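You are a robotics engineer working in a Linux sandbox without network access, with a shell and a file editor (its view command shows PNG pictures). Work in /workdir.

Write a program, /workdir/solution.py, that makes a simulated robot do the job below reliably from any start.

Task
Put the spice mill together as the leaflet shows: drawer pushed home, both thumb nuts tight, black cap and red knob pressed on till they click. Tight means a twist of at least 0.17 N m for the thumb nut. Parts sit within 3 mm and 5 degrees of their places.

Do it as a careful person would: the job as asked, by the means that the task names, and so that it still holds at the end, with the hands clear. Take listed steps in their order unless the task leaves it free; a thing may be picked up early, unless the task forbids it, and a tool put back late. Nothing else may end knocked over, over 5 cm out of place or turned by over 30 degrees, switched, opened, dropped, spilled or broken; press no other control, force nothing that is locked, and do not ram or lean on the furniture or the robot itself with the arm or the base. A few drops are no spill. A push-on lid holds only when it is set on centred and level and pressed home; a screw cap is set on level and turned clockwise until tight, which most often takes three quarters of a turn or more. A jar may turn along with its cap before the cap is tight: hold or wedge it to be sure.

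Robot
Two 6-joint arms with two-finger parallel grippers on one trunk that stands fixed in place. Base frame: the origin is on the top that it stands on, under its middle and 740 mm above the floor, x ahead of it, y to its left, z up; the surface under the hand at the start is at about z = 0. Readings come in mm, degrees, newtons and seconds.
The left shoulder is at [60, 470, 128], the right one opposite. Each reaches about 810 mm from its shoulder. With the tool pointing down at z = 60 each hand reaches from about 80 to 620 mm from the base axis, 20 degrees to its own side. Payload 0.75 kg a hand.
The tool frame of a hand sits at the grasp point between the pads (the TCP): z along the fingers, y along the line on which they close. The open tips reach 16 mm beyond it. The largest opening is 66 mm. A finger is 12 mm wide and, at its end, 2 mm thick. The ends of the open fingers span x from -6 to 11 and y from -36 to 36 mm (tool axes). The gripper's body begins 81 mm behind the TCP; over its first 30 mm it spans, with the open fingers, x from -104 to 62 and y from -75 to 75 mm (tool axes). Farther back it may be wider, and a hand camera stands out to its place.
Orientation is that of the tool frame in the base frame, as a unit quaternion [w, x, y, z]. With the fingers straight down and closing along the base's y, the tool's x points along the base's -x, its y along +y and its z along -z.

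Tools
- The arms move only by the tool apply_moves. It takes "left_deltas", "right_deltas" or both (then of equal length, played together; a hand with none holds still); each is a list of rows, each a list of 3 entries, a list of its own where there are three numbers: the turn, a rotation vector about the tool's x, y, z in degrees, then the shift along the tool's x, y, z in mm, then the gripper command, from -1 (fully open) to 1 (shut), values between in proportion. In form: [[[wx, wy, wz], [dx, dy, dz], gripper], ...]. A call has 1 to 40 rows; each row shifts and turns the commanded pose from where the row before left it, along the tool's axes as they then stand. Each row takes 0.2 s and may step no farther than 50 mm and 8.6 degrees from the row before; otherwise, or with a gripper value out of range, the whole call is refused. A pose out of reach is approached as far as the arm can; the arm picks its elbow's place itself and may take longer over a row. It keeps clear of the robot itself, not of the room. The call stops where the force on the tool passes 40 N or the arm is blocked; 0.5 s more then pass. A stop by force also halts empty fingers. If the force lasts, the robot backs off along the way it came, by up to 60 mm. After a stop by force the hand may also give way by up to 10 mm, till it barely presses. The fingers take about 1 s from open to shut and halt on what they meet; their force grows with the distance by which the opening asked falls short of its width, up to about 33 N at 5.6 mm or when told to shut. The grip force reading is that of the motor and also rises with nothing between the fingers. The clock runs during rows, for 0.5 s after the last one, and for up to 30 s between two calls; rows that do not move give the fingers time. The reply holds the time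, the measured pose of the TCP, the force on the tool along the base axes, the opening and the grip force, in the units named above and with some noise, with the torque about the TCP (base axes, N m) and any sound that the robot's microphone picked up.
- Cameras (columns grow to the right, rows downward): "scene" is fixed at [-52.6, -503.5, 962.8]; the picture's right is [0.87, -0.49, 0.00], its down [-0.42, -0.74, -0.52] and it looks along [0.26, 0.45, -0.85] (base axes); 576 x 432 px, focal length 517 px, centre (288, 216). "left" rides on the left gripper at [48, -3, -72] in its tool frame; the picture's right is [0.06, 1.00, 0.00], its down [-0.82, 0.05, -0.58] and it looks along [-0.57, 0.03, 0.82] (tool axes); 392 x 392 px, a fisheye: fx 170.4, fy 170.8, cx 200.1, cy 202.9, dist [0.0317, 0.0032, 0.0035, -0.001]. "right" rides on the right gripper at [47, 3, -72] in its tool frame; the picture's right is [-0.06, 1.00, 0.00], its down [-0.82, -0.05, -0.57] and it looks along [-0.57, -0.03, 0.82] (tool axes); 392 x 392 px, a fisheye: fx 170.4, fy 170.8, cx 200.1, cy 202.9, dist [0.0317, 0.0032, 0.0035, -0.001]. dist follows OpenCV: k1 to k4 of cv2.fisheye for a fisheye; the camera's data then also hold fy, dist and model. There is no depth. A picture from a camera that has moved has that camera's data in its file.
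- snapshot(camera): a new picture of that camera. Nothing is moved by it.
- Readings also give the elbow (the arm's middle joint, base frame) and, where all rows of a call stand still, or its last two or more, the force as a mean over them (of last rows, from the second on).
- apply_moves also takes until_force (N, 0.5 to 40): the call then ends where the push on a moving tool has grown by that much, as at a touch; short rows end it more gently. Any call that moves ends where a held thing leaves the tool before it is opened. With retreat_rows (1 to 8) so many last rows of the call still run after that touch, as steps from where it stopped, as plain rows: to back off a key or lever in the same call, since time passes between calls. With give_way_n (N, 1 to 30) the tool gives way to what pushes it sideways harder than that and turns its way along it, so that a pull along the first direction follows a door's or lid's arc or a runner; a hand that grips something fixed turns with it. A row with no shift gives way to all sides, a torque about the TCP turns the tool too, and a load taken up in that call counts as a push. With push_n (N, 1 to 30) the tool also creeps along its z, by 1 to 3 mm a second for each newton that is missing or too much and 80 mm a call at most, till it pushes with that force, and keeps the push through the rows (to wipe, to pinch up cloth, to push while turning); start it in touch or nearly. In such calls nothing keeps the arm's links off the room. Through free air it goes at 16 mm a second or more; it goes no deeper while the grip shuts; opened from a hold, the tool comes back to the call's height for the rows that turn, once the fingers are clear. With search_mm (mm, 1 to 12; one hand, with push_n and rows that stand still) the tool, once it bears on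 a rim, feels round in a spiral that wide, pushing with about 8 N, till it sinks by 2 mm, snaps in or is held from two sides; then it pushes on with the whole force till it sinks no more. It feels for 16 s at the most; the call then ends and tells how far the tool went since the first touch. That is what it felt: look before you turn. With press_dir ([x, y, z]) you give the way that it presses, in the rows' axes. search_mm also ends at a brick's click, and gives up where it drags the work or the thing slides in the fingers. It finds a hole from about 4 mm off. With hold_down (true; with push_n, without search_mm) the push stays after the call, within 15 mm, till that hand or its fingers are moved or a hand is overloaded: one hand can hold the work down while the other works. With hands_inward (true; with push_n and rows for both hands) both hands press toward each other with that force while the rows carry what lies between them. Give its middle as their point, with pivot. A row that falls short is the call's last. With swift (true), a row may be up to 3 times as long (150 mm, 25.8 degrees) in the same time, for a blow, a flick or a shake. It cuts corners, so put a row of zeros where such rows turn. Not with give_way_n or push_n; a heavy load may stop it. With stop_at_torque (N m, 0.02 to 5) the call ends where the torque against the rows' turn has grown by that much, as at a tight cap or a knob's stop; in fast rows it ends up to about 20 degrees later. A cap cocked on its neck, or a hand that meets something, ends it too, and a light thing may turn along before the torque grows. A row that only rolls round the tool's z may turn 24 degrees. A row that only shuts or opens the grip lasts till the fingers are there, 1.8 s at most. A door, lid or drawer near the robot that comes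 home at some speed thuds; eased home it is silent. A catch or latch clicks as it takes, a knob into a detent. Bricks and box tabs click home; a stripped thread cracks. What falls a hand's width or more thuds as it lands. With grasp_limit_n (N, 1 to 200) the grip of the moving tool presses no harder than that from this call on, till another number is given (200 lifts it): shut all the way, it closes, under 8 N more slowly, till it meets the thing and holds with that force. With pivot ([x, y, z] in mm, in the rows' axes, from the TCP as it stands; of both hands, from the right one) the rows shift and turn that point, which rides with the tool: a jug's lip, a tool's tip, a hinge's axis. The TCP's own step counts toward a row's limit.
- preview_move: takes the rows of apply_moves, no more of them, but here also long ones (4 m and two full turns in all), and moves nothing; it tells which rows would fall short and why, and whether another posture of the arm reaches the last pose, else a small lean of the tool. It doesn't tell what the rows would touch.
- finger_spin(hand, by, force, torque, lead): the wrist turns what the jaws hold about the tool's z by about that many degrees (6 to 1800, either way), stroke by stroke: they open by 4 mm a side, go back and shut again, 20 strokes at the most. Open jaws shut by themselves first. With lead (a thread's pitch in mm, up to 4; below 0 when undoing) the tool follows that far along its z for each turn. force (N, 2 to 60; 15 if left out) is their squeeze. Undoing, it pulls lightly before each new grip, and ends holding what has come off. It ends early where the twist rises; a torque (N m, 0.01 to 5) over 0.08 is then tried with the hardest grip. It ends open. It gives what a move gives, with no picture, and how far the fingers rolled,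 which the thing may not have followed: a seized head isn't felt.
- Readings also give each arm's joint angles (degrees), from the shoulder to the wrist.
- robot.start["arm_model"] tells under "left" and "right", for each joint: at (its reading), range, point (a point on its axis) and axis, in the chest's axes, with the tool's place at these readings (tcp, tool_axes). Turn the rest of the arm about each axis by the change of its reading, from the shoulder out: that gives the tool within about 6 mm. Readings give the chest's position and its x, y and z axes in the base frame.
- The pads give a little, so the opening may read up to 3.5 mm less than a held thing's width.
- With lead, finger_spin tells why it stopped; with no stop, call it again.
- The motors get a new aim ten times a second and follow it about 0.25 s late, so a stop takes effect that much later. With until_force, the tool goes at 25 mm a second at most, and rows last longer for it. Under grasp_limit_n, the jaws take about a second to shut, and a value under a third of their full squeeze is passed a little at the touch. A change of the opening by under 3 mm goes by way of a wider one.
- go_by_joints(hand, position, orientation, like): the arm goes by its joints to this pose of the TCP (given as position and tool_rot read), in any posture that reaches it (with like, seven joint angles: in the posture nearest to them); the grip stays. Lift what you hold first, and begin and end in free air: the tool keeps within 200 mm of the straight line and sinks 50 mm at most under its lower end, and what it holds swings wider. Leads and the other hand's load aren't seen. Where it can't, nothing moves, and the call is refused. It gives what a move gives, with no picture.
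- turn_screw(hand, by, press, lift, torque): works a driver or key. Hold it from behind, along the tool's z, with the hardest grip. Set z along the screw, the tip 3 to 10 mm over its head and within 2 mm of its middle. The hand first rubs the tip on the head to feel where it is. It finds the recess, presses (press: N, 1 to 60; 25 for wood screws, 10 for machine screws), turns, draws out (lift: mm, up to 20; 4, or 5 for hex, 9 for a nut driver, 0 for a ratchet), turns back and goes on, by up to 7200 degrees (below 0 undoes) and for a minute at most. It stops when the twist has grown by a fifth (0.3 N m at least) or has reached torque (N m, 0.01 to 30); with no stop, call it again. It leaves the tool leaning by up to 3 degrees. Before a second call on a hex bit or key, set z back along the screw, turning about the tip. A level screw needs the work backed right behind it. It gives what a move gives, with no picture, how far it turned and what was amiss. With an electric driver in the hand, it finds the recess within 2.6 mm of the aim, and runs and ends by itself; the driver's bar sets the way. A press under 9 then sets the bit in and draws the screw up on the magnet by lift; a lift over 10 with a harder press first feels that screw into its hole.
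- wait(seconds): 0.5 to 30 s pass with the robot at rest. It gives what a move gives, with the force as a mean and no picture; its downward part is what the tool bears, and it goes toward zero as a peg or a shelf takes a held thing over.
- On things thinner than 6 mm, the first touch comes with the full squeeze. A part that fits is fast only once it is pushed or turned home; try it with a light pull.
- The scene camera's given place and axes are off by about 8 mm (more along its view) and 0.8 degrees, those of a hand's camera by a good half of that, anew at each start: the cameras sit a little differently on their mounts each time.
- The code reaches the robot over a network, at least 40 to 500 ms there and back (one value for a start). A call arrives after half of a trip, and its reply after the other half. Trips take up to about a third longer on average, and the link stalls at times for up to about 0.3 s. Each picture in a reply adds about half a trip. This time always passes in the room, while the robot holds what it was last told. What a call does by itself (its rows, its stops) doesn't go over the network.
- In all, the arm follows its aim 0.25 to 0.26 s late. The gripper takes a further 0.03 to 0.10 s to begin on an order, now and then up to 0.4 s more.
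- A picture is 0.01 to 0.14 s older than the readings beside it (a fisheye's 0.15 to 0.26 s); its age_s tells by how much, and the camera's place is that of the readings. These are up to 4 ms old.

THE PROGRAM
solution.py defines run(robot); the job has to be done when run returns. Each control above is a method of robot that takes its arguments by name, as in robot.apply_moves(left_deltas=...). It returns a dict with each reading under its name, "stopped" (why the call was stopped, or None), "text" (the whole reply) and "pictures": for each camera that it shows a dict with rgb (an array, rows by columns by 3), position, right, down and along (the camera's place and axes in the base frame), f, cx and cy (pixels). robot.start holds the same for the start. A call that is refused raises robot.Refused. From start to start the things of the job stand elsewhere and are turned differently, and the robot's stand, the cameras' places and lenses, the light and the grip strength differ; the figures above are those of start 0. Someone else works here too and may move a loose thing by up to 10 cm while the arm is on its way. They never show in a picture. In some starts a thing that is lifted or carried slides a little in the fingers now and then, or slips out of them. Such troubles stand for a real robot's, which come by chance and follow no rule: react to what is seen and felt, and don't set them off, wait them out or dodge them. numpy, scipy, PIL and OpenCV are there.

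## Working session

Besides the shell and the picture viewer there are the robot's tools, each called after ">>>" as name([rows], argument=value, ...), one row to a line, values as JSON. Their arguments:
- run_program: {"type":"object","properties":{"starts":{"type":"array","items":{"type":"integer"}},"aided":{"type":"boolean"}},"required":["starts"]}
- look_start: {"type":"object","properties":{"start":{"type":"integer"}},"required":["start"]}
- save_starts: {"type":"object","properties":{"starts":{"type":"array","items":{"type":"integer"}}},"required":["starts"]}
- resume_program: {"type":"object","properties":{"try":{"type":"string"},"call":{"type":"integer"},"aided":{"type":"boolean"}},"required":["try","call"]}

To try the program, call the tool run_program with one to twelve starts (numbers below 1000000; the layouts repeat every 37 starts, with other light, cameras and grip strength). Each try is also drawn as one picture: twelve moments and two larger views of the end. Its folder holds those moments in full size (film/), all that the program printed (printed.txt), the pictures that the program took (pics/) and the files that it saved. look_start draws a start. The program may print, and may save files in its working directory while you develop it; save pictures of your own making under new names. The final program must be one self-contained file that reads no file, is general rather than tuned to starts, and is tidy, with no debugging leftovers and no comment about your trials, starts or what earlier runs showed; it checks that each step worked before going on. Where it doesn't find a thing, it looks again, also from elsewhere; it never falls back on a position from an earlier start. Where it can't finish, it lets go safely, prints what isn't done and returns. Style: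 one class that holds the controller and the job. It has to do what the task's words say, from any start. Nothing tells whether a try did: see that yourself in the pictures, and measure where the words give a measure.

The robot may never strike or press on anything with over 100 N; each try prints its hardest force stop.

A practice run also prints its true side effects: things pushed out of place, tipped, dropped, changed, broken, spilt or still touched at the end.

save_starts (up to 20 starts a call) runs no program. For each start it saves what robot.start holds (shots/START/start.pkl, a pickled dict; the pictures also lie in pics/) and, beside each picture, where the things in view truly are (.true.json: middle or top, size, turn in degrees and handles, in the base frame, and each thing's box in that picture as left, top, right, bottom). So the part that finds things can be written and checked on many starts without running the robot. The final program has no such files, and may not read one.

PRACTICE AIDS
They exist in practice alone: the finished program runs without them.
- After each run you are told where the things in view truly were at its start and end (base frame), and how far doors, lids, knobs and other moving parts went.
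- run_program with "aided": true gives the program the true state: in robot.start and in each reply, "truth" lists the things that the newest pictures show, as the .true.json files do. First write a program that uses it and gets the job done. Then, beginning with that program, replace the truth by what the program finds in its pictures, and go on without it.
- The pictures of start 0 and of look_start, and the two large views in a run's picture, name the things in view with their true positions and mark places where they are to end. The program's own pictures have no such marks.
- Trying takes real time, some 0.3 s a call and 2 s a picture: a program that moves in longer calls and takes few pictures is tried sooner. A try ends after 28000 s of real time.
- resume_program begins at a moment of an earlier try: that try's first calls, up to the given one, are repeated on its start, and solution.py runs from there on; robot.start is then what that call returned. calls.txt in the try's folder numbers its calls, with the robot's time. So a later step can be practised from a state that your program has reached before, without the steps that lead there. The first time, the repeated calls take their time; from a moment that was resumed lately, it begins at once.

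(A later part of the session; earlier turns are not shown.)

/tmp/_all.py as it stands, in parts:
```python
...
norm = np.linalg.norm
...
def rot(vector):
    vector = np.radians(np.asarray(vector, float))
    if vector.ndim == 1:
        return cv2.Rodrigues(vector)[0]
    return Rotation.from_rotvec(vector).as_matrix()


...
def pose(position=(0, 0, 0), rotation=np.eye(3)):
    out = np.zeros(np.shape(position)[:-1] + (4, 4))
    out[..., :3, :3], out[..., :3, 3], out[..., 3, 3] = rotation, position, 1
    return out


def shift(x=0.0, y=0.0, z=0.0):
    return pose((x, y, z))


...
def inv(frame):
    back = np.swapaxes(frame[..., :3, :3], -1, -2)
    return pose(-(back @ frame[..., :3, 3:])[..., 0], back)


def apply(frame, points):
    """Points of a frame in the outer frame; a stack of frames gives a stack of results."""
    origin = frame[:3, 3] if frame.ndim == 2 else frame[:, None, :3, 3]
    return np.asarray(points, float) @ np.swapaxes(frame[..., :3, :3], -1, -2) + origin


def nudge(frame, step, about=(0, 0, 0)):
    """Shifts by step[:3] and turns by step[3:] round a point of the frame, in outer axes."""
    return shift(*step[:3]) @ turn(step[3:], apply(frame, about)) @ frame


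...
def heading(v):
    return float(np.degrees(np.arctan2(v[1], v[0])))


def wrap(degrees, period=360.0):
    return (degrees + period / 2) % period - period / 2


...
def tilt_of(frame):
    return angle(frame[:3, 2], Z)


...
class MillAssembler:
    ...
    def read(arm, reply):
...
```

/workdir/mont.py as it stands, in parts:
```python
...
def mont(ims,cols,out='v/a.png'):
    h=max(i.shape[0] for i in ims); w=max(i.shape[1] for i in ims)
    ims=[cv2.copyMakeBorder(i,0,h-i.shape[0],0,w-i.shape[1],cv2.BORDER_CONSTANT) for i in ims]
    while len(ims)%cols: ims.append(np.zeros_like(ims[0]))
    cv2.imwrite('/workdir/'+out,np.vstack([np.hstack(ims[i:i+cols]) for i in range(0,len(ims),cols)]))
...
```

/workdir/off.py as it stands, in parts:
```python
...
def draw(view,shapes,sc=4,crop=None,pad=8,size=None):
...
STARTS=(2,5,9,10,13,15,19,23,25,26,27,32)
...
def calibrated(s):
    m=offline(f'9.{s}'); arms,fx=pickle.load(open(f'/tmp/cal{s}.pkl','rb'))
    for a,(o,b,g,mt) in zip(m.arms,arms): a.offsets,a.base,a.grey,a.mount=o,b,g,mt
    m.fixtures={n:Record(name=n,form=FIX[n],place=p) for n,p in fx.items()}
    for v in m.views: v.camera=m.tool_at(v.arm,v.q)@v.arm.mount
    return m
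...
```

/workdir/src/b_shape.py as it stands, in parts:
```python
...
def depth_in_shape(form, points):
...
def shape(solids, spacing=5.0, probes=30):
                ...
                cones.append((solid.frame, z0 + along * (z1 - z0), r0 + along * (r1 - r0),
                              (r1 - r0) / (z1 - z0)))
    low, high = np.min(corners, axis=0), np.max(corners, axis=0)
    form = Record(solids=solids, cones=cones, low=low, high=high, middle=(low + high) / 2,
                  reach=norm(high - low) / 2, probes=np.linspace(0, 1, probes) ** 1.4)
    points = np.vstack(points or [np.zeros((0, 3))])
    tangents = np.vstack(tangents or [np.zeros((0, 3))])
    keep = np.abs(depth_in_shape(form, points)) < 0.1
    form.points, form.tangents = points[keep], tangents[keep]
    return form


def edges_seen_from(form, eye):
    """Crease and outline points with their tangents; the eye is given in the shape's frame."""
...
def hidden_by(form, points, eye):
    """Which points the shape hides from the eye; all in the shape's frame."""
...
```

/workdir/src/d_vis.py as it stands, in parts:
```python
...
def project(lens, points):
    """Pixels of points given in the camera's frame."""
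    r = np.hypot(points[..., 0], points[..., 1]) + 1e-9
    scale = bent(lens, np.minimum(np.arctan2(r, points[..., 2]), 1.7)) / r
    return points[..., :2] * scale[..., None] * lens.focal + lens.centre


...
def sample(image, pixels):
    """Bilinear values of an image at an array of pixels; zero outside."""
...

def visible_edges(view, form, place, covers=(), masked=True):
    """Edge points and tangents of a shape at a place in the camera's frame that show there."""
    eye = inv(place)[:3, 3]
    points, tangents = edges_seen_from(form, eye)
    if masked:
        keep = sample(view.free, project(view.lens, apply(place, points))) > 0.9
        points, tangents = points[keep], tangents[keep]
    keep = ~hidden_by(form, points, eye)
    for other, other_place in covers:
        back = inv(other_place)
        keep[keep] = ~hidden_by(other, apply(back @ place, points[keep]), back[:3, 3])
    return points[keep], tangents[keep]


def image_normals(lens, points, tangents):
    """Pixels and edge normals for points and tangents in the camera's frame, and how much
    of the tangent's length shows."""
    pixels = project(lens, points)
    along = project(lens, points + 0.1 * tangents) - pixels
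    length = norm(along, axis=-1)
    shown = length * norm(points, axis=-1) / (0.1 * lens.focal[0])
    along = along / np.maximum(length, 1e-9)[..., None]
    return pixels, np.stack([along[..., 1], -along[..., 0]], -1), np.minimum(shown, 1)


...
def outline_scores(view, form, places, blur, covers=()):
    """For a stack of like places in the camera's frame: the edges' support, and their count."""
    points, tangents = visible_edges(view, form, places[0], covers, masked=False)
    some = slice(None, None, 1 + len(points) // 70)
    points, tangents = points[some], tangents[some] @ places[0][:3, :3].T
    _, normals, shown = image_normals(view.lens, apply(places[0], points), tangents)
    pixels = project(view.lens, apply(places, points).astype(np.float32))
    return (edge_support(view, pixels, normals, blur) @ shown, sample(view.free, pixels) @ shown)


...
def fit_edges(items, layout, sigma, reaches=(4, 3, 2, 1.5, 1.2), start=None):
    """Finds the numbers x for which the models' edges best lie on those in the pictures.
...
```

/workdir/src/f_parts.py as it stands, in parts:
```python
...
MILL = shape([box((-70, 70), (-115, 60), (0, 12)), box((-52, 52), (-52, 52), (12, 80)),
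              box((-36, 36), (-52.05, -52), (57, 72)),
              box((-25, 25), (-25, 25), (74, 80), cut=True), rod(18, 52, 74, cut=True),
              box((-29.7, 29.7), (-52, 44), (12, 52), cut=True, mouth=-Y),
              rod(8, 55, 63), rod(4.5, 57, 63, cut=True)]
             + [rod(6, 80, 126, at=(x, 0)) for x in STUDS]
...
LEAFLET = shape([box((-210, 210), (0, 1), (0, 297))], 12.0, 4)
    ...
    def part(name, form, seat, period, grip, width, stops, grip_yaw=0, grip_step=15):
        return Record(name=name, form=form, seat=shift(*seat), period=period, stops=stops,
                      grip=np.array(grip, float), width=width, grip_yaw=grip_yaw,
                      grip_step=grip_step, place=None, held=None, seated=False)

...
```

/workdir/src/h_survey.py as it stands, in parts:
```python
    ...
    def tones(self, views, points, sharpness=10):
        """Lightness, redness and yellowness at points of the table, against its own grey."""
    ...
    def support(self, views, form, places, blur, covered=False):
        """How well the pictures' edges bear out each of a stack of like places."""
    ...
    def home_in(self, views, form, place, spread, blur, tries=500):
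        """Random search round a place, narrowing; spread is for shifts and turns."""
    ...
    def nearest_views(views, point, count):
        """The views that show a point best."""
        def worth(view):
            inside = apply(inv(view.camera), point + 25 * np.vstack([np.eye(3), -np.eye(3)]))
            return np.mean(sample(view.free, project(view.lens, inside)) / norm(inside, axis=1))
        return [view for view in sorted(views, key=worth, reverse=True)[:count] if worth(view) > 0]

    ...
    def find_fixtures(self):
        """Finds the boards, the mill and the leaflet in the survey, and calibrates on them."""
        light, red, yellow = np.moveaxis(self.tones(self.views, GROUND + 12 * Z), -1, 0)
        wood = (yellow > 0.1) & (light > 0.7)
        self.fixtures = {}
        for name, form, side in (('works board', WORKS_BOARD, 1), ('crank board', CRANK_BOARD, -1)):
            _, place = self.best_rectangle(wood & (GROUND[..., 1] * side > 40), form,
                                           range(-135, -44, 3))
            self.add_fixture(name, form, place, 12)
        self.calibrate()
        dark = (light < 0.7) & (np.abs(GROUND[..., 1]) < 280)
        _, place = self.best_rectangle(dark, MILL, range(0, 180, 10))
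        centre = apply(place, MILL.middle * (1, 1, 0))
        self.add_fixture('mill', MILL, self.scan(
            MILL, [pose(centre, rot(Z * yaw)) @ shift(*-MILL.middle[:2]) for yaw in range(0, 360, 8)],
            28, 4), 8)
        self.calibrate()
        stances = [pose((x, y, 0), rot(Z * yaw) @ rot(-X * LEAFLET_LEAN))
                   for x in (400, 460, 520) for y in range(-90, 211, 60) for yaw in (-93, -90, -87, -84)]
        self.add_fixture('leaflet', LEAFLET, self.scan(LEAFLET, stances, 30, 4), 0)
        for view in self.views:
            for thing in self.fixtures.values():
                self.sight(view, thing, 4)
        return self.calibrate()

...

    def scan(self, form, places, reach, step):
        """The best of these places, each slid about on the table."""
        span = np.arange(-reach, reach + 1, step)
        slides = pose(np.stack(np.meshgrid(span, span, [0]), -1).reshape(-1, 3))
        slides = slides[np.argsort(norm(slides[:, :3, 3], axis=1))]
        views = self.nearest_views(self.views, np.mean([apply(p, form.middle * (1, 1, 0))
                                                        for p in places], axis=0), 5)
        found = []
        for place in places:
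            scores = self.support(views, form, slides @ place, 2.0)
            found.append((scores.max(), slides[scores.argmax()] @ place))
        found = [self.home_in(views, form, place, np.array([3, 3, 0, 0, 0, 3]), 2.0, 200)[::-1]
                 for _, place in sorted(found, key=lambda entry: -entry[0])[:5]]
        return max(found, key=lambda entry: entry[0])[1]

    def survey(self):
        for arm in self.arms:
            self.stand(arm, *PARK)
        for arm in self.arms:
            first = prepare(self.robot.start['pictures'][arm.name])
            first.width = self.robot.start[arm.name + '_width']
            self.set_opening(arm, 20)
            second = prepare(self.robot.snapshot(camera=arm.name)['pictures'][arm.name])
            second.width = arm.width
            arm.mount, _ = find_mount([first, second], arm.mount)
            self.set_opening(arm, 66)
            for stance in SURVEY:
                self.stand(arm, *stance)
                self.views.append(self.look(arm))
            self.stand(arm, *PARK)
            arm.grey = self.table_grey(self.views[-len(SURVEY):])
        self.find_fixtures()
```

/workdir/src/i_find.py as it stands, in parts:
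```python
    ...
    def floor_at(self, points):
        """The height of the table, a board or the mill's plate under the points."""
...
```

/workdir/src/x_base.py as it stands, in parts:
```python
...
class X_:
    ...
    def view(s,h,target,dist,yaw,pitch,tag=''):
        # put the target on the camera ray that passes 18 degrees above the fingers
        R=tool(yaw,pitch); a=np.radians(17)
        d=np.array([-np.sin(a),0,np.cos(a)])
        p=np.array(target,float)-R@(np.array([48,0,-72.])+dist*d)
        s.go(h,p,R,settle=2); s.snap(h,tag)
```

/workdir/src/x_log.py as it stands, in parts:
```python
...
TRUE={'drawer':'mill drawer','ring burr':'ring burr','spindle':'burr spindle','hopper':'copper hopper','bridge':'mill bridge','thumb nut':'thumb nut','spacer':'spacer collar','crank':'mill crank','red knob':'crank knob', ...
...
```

View /workdir/v/a.png

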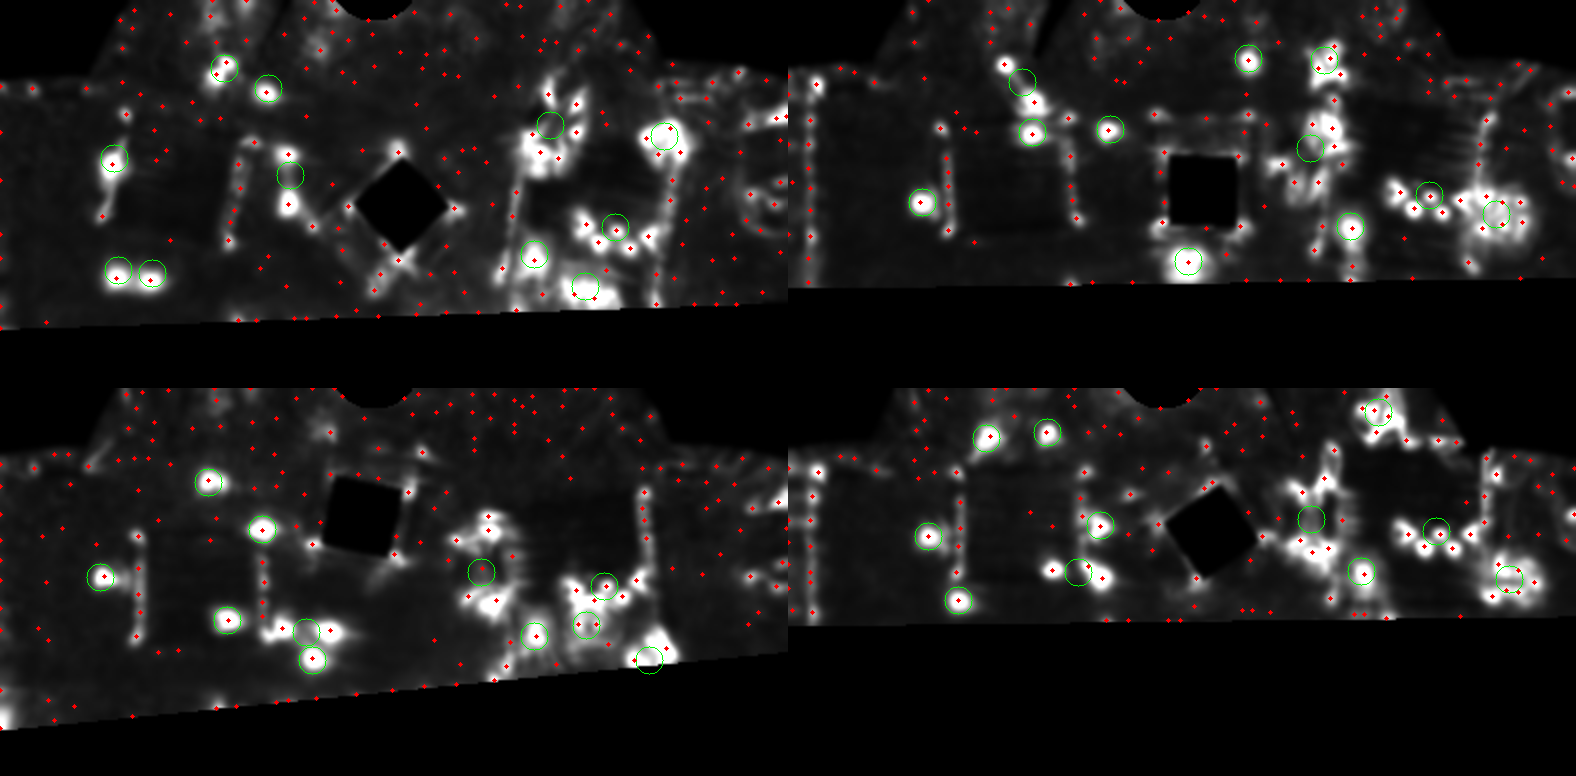

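```bash
cd /workdir && python3 - <<'EOF'
s=open('src/d_vis.py').read()
a=s.index("def visible_edges"); b=s.index("def image_normals")
s=s[:a]+'''def visible_edges(view, form, place, covers=(), most=None):
    """Edge points and tangents of a shape at a place in the camera's frame that show there."""
    eye = inv(place)[:3, 3]
    points, tangents = edges_seen_from(form, eye)
    if most:
        keep = slice(None, None, 1 + len(points) // most)
    else:
        keep = sample(view.free, project(view.lens, apply(place, points))) > 0.9
    points, tangents = points[keep], tangents[keep]
    keep = ~hidden_by(form, points, eye)
    for other, other_place in covers:
        back = inv(other_place)
        keep[keep] = ~hidden_by(other, apply(back @ place, points[keep]), back[:3, 3])
    return points[keep], tangents[keep]


'''+s[b:]
s=s.replace('''    points, tangents = visible_edges(view, form, places[0], covers, masked=False)
    some = slice(None, None, 1 + len(points) // 70)
    points, tangents = points[some], tangents[some] @ places[0][:3, :3].T
    _, normals, shown = image_normals(view.lens, apply(places[0], points), tangents)
''','''    points, tangents = visible_edges(view, form, places[0], covers, 150)
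    _, normals, shown = image_normals(view.lens, apply(places[0], points),
                                      tangents @ places[0][:3, :3].T)
''')
open('src/d_vis.py','w').write(s)
s=open('src/b_shape.py').read()
s=s.replace('''    form.points, form.tangents = points[keep], tangents[keep]
''','''    form.points, form.tangents = points[keep], tangents[keep]
    cloud = np.random.default_rng(0).uniform(low, high, (1500, 3))
    form.core = cloud[np.argsort(-depth_in_shape(form, cloud))[:60]]
''')
open('src/b_shape.py','w').write(s)
s=open('src/h_survey.py').read()
a=s.index("    def scan(self"); b=s.index("    def survey(self")
s=s[:a]+'''    def scan(self, views, form, places, reach, step, blur=2.0):
        """Slides each of these places about on the table; gives scores and places, best first."""
        span = np.arange(-reach, reach + 0.1, step)
        slides = pose(np.stack(np.meshgrid(span, span, [0]), -1).reshape(-1, 3))
        slides = slides[np.argsort(norm(slides[:, :3, 3], axis=1))]
        found = []
        for place in places:
            scores = self.support(views, form, slides @ place, blur)
            found.append((scores.max(), slides[scores.argmax()] @ place))
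        return sorted(found, key=lambda entry: -entry[0])

    def best_stance(self, form, places, reach):
        """The best of these upright places of a fixture."""
        middle = np.mean([apply(place, form.middle * (1, 1, 0)) for place in places], axis=0)
        views = self.nearest_views(self.views, middle, 5)
        found = [self.home_in(views, form, place, np.array([3, 3, 0, 0, 0, 3]), 2.0, 200)
                 for _, place in self.scan(views, form, places, reach, 4)[:5]]
        return max(found, key=lambda entry: entry[1])[0]

'''+s[b:]
s=s.replace('''self.scan(
            MILL, [pose(centre, rot(Z * yaw)) @ shift(*-MILL.middle[:2]) for yaw in range(0, 360, 8)],
            28, 4), 8)''','''self.best_stance(
            MILL, [pose(centre, rot(Z * yaw)) @ shift(*-MILL.middle[:2]) for yaw in range(0, 360, 8)],
            28), 8)''').replace("self.scan(LEAFLET, stances, 30, 4)","self.best_stance(LEAFLET, stances, 30)")
open('src/h_survey.py','w').write(s)
EOF
cat >> src/i_find.py <<'EOF'

    def resting(self, form, point, rotation):
        """The shape with this rotation, set down with its middle over the point."""
        place = pose(point, rotation) @ shift(*-form.middle)
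        return shift(z=self.floor_at(point) - apply(place, form.points)[:, 2].min()) @ place

    def stances(self, part, point, fallen):
        """The ways in which a part may stand or lie round a point."""
        step = 12 if part.form.reach > 45 else 18
        tilts = [(0, range(0, part.period or 1, step))]
        if fallen:
            tilts += [(90, range(0, 360, 24)), (180, range(0, part.period or 1, step))]
        return [self.resting(part.form, point, rot(Z * yaw) @ rot(Y * tilt))
                for tilt, yaws in tilts for yaw in yaws]

    def tone_of(self, views, form, place):
        return np.median(self.tones(views, apply(place, form.core), 4), axis=0)

    def polish(self, views, part, place):
        """Fits a rough place of a part to the pictures; gives its score and the place."""
        form = part.form
        place, _ = self.home_in(views, form, place, np.array([3, 3, 4, 9, 9, 6]), 2.0, 400)
        backs = [inv(view.camera) for view in views]
        found = fit_edges([(view, form, ()) for view in views],
                          lambda x: [back @ nudge(place, x, form.middle) for back in backs],
                          (4, 4, 3, 8, 8, 8), (2.5, 2, 1.5))
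        return found.score, nudge(place, found.x, form.middle)
EOF
cat > d3.py <<'EOF'
from off import *
out={}; ims=[]
for s in STARTS:
    m=calibrated(s); t0=time.time(); nuts=[t for t in m.truth if t['name']=='thumb nut']
    for p in m.parts:
        t=nuts.pop() if p.name=='thumb nut' else [t for t in m.truth if t['name']==TRUE[p.name]][0]
        c=np.array(t['centre']); vs=m.nearest_views(m.views,c,3)
        c1=m.scan(vs,p.form,m.stances(p,c,p.period==0),12,3)
        res=sorted([m.polish(vs,p,pl) for _,pl in c1[:3]],key=lambda e:-e[0]); sc,pl=res[0]
        tone=m.tone_of(vs,p.form,pl); out.setdefault(p.name,[]).append(np.r_[c1[0][0],sc,tone])
        e=apply(pl,p.form.middle)-c; ye=wrap(heading(pl[:3,0])-t['yaw'],p.period) if p.period else 0
        if abs(tilt_of(pl)-t['tilt'])>12 or norm(e)>14 or abs(ye)>10: print(s,p.name,e,'tilt %.0f true %d yawerr %.0f'%(tilt_of(pl),t['tilt'],ye),'%.2f'%sc)
        ims.append(draw(vs[0],[(p.form,inv(vs[0].camera)@pl)],size=110))
for k,v in out.items(): v=np.array(v); print(k,'min',v.min(0),'med',np.median(v,0),'max',v.max(0))
print(time.time()-t0); mont(ims,11)
EOF
python3 d3.py
```

```text
2 drawer [-13.13   7.39  -5.49] tilt 15 true 16 yawerr -180 0.36
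2 spindle [1.92 1.44 9.33] tilt 1 true 0 yawerr -21 0.29
2 thumb nut [12.15 -1.51 -7.01] tilt 23 true 0 yawerr 0 0.22
2 spacer [ 7.99 -3.42  4.98] tilt 178 true 0 yawerr 0 0.32
2 crank [11.76 -5.68 -5.11] tilt 8 true 0 yawerr 0 0.16
2 black cap [ 4.31 -8.75  3.31] tilt 161 true 0 yawerr 0 0.26
5 thumb nut [  9.57  -7.2  -10.52] tilt 13 true 90 yawerr 0 0.20
5 black cap [ 6.68 -5.48  1.34] tilt 14 true 0 yawerr 0 0.39
9 drawer [ -2.15 -22.52  -1.21] tilt 5 true 0 yawerr 179 0.30
9 spindle [-2.97 -2.73  7.11] tilt 1 true 0 yawerr 20 0.25
9 thumb nut [-1.38 -6.   -4.28] tilt 44 true 0 yawerr 0 0.38
9 spacer [-8.26 -3.47  5.95] tilt 13 true 0 yawerr 0 0.28
9 crank [-6.91 -3.45  3.61] tilt 13 true 0 yawerr -4 0.34
9 black cap [-11.89  -8.45   5.99] tilt 44 true 0 yawerr 0 0.25
10 spindle [2.58 0.62 2.82] tilt 1 true 0 yawerr 24 0.33
10 thumb nut [-0.74  4.54 -1.68] tilt 16 true 90 yawerr 0 0.19
10 thumb nut [ 1.8  -0.56 -1.17] tilt 22 true 0 yawerr 0 0.49
10 spacer [ 0.7  -2.32  0.15] tilt 176 true 0 yawerr 0 0.45
10 black cap [ 1.12 -0.12 -3.14] tilt 159 true 0 yawerr 0 0.42
13 spindle [-3.32  2.06 11.33] tilt 2 true 0 yawerr 19 0.24
13 thumb nut [2.37 0.32 2.61] tilt 26 true 0 yawerr 0 0.35
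13 spacer [-6.37 -2.29 10.69] tilt 176 true 0 yawerr 0 0.26
13 crank [  5.06  -9.74 -27.38] tilt 21 true 11 yawerr 179 0.16
13 black cap [-0.7   0.54  3.69] tilt 141 true 0 yawerr 0 0.31
15 thumb nut [ 1.96  1.67 -0.41] tilt 18 true 66 yawerr 0 0.16
15 spacer [ 5.16 -0.41 -5.21] tilt 167 true 0 yawerr 0 0.30
15 black cap [ 5.84  0.54 -0.58] tilt 175 true 0 yawerr 0 0.33
19 thumb nut [ 0.49 -2.79 -3.2 ] tilt 4 true 180 yawerr 0 0.50
19 thumb nut [-0.17 -0.61  0.62] tilt 14 true 0 yawerr 0 0.43
19 crank [ 1.16 -0.78 -3.85] tilt 14 true 0 yawerr 0 0.31
19 black cap [ 1.18 -0.93 -2.36] tilt 165 true 0 yawerr 0 0.39
25 spindle [-4.25  1.76  6.12] tilt 0 true 0 yawerr -21 0.27
25 thumb nut [-2.17  1.68  0.69] tilt 25 true 0 yawerr 0 0.50
25 thumb nut [-2.21  2.38 -1.36] tilt 19 true 54 yawerr 0 0.32
25 spacer [-3.08  1.72  1.82] tilt 180 true 0 yawerr 0 0.51
26 spindle [-0.39 -1.71  5.81] tilt 1 true 0 yawerr -10 0.30
26 spacer [-0.83 -3.14  3.57] tilt 176 true 0 yawerr 0 0.51
26 black cap [-1.2  -1.32 -2.75] tilt 16 true 0 yawerr 0 0.44
27 drawer [-15.1    2.12   0.02] tilt 20 true 20 yawerr -178 0.36
27 ring burr [ 0.25  2.76 -4.49] tilt 17 true 0 yawerr 1 0.34
27 spindle [2.78 2.39 6.88] tilt 0 true 0 yawerr 27 0.23
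27 spacer [-0.77 -0.53  4.96] tilt 159 true 0 yawerr 0 0.52
27 black cap [ 1.98 -0.28  1.86] tilt 12 true 0 yawerr 0 0.36
32 spindle [-3.02  4.2   6.62] tilt 1 true 0 yawerr 13 0.22
drawer min [0.32 0.3  0.79 0.11 0.19] med [0.38 0.37 0.84 0.13 0.23] max [0.43 0.47 0.96 0.14 0.29]
ring burr min [ 0.28  0.26  0.51 -0.01 -0.02] med [0.38 0.34 0.67 0.01 0.  ] max [0.58 0.42 1.16 0.03 0.03]
spindle min [0.2  0.18 0.41 0.11 0.15] med [0.23 0.25 0.47 0.13 0.24] max [0.28 0.33 0.59 0.15 0.34]
hopper min [0.31 0.3  0.32 0.21 0.22] med [0.5  0.45 0.45 0.28 0.44] max [0.59 0.52 0.62 0.33 0.66]
bridge min [ 0.33  0.31  0.4  -0.   -0.01] med [0.39 0.47 0.51 0.01 0.01] max [0.46 0.55 0.54 0.02 0.02]
thumb nut min [0.25 0.16 0.46 0.05 0.16] med [0.46 0.4  0.62 0.12 0.57] max [0.53 0.53 1.13 0.14 0.76]
spacer min [ 0.2   0.26  1.09 -0.    0.01] med [0.32 0.39 1.37 0.01 0.02] max [0.48 0.52 1.52 0.03 0.04]
crank min [ 0.15  0.16  0.64 -0.02 -0.02] med [0.23 0.26 0.85 0.01 0.01] max [0.31 0.34 1.18 0.03 0.03]
red knob min [0.32 0.26 0.51 0.41 0.08] med [0.43 0.39 0.67 0.56 0.17] max [0.52 0.44 0.84 0.59 0.28]
black cap min [ 0.21  0.25  0.31 -0.01 -0.01] med [0.31 0.38 0.41 0.01 0.01] max [0.4  0.47 0.56 0.05 0.06]
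1.396453619003296
```

```bash
cd /workdir && ls && wc -l src/*
```

```text
__pycache__
c1.py
c2.py
cov.py
d1.py
d2.py
d3.py
dev.py
e1.pkl
e1.py
e2.py
f1.py
f2.py
fake.py
fr.py
h1.py
h2.py
h3.py
lay.py
m1.pkl
m1.py
mk.sh
mont.py
n.sh
off.py
p1.py
pics
pl.py
r1.py
runs
sh.py
shots
solution.py
src
start0
tab.py
v
w1.py
w2.py
w3.py
z.py
   93 src/a_geom.py
  125 src/b_shape.py
   39 src/c_arm.py
  172 src/d_vis.py
   74 src/e_hand.py
   74 src/f_parts.py
  261 src/g_move.py
  200 src/h_survey.py
   60 src/i_find.py
   66 src/j_plan.py
  100 src/k_pick.py
   48 src/l_fit.py
   38 src/x1.py
   41 src/x2.py
   65 src/x3.py
   33 src/x4.py
   14 src/x5.py
   13 src/x6.py
   16 src/x7.py
   57 src/x_base.py
   82 src/x_log.py
 1671 total
```

```bash
cd /workdir && cat src/a_geom.py src/b_shape.py src/c_arm.py
```

```text
"""Puts the spice mill together in the order of its leaflet.

Lengths are in mm and angles in degrees; a pose is a 4 x 4 matrix. The parts are
found by fitting the edges of their models to the hand cameras' pictures.
"""
from types import SimpleNamespace as Record

import cv2
import numpy as np
from scipy.optimize import least_squares
from scipy.spatial.transform import Rotation

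X, Y, Z = np.eye(3)
norm = np.linalg.norm


# ---------------------------------------------------------------- geometry

def unit(v):
    return v / np.maximum(norm(v, axis=-1, keepdims=True), 1e-9)


def rot(vector):
    vector = np.radians(np.asarray(vector, float))
    if vector.ndim == 1:
        return cv2.Rodrigues(vector)[0]
    return Rotation.from_rotvec(vector).as_matrix()


def rotvec(matrix):
    return np.degrees(Rotation.from_matrix(matrix[..., :3, :3]).as_rotvec())


def pose(position=(0, 0, 0), rotation=np.eye(3)):
    out = np.zeros(np.shape(position)[:-1] + (4, 4))
    out[..., :3, :3], out[..., :3, 3], out[..., 3, 3] = rotation, position, 1
    return out


def shift(x=0.0, y=0.0, z=0.0):
    return pose((x, y, z))


def turn(vector, about=(0, 0, 0)):
    rotation = rot(vector)
    return pose(about - rotation @ about, rotation)


def inv(frame):
    back = np.swapaxes(frame[..., :3, :3], -1, -2)
    return pose(-(back @ frame[..., :3, 3:])[..., 0], back)


def apply(frame, points):
    """Points of a frame in the outer frame; a stack of frames gives a stack of results."""
    origin = frame[:3, 3] if frame.ndim == 2 else frame[:, None, :3, 3]
    return np.asarray(points, float) @ np.swapaxes(frame[..., :3, :3], -1, -2) + origin


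def nudge(frame, step, about=(0, 0, 0)):
    """Shifts by step[:3] and turns by step[3:] round a point of the frame, in outer axes."""
    return shift(*step[:3]) @ turn(step[3:], apply(frame, about)) @ frame


def angle(a, b):
    return float(np.degrees(np.arccos(np.clip(unit(a) @ unit(b), -1, 1))))


def swing(a, b):
    """The shortest rotation vector that takes direction a to direction b."""
    return unit(np.cross(a, b)) * angle(a, b)


def heading(v):
    return float(np.degrees(np.arctan2(v[1], v[0])))


def wrap(degrees, period=360.0):
    return (degrees + period / 2) % period - period / 2


def hand_rotation(yaw, lean=0.0):
    """Fingers down; the hand camera looks toward yaw, and the fingers lean that way."""
    return rot(Z * yaw) @ rot(-Y * lean) @ np.diag([-1.0, 1.0, -1.0])


def between(a, b, share):
    return pose(a[:3, 3] + share * (b - a)[:3, 3],
                rot(share * rotvec(b[:3, :3] @ a[:3, :3].T)) @ a[:3, :3])


def tilt_of(frame):
    return angle(frame[:3, 2], Z)


# ---------------------------------------------------------------- shapes

def box(x, y, z, cut=False, edges=True, mouth=Z):
    """A block; one that is cut out of the solids before it is open toward mouth."""
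    low, high = np.array([x, y, z], float).T
    return Record(kind='box', low=low, high=high, cut=cut, edges=edges, beyond=30 * cut * mouth)


def lathe(profile, at=(0, 0), cut=False, edges=True, axis=2):
    """A solid of revolution from (height, radius) pairs; it runs along z, or along y."""
    frame = shift(at[0], at[1]) if axis == 2 else shift(at[0], 0, at[1]) @ turn(-90 * X)
    return Record(kind='lathe', profile=np.array(profile, float), frame=frame, cut=cut,
                  edges=edges)


def rod(radius, low, high, **more):
    return lathe([(low, radius), (high, radius)], **more)


def depth_in(solid, points):
    """About how far the points lie inside a solid; below zero outside."""
    if solid.kind == 'box':
        d = np.minimum(points - (solid.low + np.minimum(solid.beyond, 0)),
                       solid.high + np.maximum(solid.beyond, 0) - points)
        return np.minimum(np.minimum(d[..., 0], d[..., 1]), d[..., 2])
    local = apply(inv(solid.frame), points)
    heights, radii = solid.profile.T
    z = local[..., 2]
    across = np.interp(z, heights, radii) - np.hypot(local[..., 0], local[..., 1])
    return np.minimum(across, np.minimum(z - heights[0], heights[-1] + 30 * solid.cut - z))


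def depth_in_shape(form, points):
    depth = np.full(points.shape[:-1], -1e3)
    for solid in form.solids:
        inside = depth_in(solid, points)
        if solid.cut:
            depth = np.minimum(depth, -inside - 0.01)
        else:
            depth = np.maximum(depth, inside)
    return depth


def shape(solids, spacing=5.0, probes=30):
    """Samples the creases of the solids, and notes the cones whose outline depends on the view."""
    points, tangents, cones, corners = [], [], [], []
    for solid in solids:
        if solid.kind == 'box':
            ends = (solid.low, solid.high)
            corners += ends
            for a in range(3 * solid.edges):
                b, c = (a + 1) % 3, (a + 2) % 3
                count = int(round((solid.high[a] - solid.low[a]) / spacing))
                for i, j in ((0, 0), (0, 1), (1, 0), (1, 1)):
                    line = np.zeros((count, 3))
                    line[:, a] = np.interp(np.arange(count) + 0.5, (0, count),
                                           (solid.low[a], solid.high[a]))
                    line[:, b], line[:, c] = ends[i][b], ends[j][c]
                    points.append(line)
                    tangents.append(np.tile(np.eye(3)[a], (count, 1)))
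            continue
        profile, widest = solid.profile, solid.profile[:, 1].max()
        corners += list(apply(solid.frame, [(-widest, -widest, profile[0, 0]),
                                            (widest, widest, profile[-1, 0])]))
        if not solid.edges:
            continue
        slopes = np.arctan2(*np.diff(profile, axis=0).T[::-1])
        bends = np.abs(np.diff(np.r_[np.pi / 2, slopes, -np.pi / 2]))
        for (z, r), bend in zip(profile, bends):
            if bend > np.radians(32) and r > 1:
                a = np.linspace(0, 2 * np.pi, max(10, int(2 * np.pi * r / spacing)), False)
                ring = np.c_[r * np.cos(a), r * np.sin(a), np.full(len(a), z)]
                points.append(apply(solid.frame, ring))
                tangents.append(np.c_[-np.sin(a), np.cos(a), 0 * a] @ solid.frame[:3, :3].T)
        for (z0, r0), (z1, r1) in zip(profile, profile[1:]):
            if not solid.cut and z1 - z0 > 0.5:
                count = max(1, int(round(np.hypot(z1 - z0, r1 - r0) / spacing * 1.5)))
                along = (np.arange(count) + 0.5) / count
                cones.append((solid.frame, z0 + along * (z1 - z0), r0 + along * (r1 - r0),
                              (r1 - r0) / (z1 - z0)))
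    low, high = np.min(corners, axis=0), np.max(corners, axis=0)
    form = Record(solids=solids, cones=cones, low=low, high=high, middle=(low + high) / 2,
                  reach=norm(high - low) / 2, probes=np.linspace(0, 1, probes) ** 1.4)
    points = np.vstack(points or [np.zeros((0, 3))])
    tangents = np.vstack(tangents or [np.zeros((0, 3))])
    keep = np.abs(depth_in_shape(form, points)) < 0.1
    form.points, form.tangents = points[keep], tangents[keep]
    cloud = np.random.default_rng(0).uniform(low, high, (1500, 3))
    form.core = cloud[np.argsort(-depth_in_shape(form, cloud))[:60]]
    return form


def edges_seen_from(form, eye):
    """Crease and outline points with their tangents; the eye is given in the shape's frame."""
    points, tangents = [form.points], [form.tangents]
    for frame, z, r, slope in form.cones:
        e = apply(inv(frame), eye)
        cosine = (r[0] + slope * (e[2] - z[0])) / max(np.hypot(e[0], e[1]), 1e-6)
        if abs(cosine) < 1:
            for side in (-1, 1):
                a = np.arctan2(e[1], e[0]) + side * np.arccos(cosine)
                out = np.array([np.cos(a), np.sin(a), 0.0])
                points.append(apply(frame, r[:, None] * out + z[:, None] * Z))
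                tangents.append(np.tile(frame[:3, :3] @ unit(slope * out + Z), (len(z), 1)))
    return np.vstack(points), np.vstack(tangents)


def hidden_by(form, points, eye):
    """Which points the shape hides from the eye; all in the shape's frame."""
    way = eye - points
    length = norm(way, axis=1)
    way = way / length[:, None]
    safe = np.where(np.abs(way) < 1e-9, 1e-9, way)
    a, b = (form.low - points) / safe, (form.high - points) / safe
    first = np.maximum(np.minimum(a, b).max(1), 0.4)
    last = np.minimum(np.maximum(a, b).min(1), length)
    hidden = np.zeros(len(points), bool)
    through = np.flatnonzero(last > first)
    if len(through):
        t = first[through, None] + (last - first)[through, None] * form.probes
        samples = points[through, None] + t[..., None] * way[through, None]
        hidden[through] = (depth_in_shape(form, samples) > 0.15).any(1)
    return hidden


# ---------------------------------------------------------------- arm kinematics

UPPER_ARM = np.array([59.55, 0.0, 300.0])
FOREARM = 300.0
WRIST_TO_TCP = 199.7
JOINT_LOW = np.array([-150.0, -100.0, 16.0, -150.0, 8.0, -174.0])
JOINT_HIGH = np.array([150.0, 69.0, 170.0, 150.0, 123.0, 174.0])
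FLANGE_TO_TOOL = np.array([[0.0, 0.0, 1.0], [0.0, 1.0, 0.0], [-1.0, 0.0, 0.0]])


def arm_chain(shoulder, q):
    """The elbow, the wrist and the tool's pose; joints are counted as on the right arm."""
    q = np.asarray(q, float).T[..., None]
    upper = rot(Z * q[0]) @ rot(Y * q[1])
    fore = upper @ rot(Y * (q[2] - 90))
    tool = fore @ rot(X * q[3]) @ rot(Y * q[4]) @ rot(X * q[5]) @ FLANGE_TO_TOOL
    elbow = shoulder + upper @ UPPER_ARM
    wrist = elbow + FOREARM * fore[..., 0]
    return elbow, wrist, pose(wrist + WRIST_TO_TCP * tool[..., 2], tool)


def solve_arm(shoulder, tool):
    """Joint angles with the elbow up and the wrist bent down; None when out of reach."""
    wrist = tool[:3, 3] - WRIST_TO_TCP * tool[:3, 2] - shoulder
    out, span, upper = np.hypot(wrist[0], wrist[1]), norm(wrist), norm(UPPER_ARM)
    if not 60 < span < upper + FOREARM:
        return None
    crook = np.degrees(np.arctan2(UPPER_ARM[0], UPPER_ARM[2]))
    rise = np.arccos((upper ** 2 + span ** 2 - FOREARM ** 2) / (2 * upper * span))
    bend = np.arccos((span ** 2 - upper ** 2 - FOREARM ** 2) / (2 * upper * FOREARM))
    q0 = heading(wrist)
    q1 = np.degrees(np.arctan2(out, wrist[2]) - rise) - crook
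    q2 = np.degrees(bend) + crook
    m = (rot(Z * q0) @ rot(Y * (q1 + q2 - 90))).T @ tool[:3, :3] @ FLANGE_TO_TOOL.T
    hand = np.degrees([np.arctan2(m[1, 0], -m[2, 0]), np.arccos(np.clip(m[0, 0], -1, 1)),
                       np.arctan2(m[0, 1], m[0, 2])])
    return np.array([q0, q1, q2, *hand])
```

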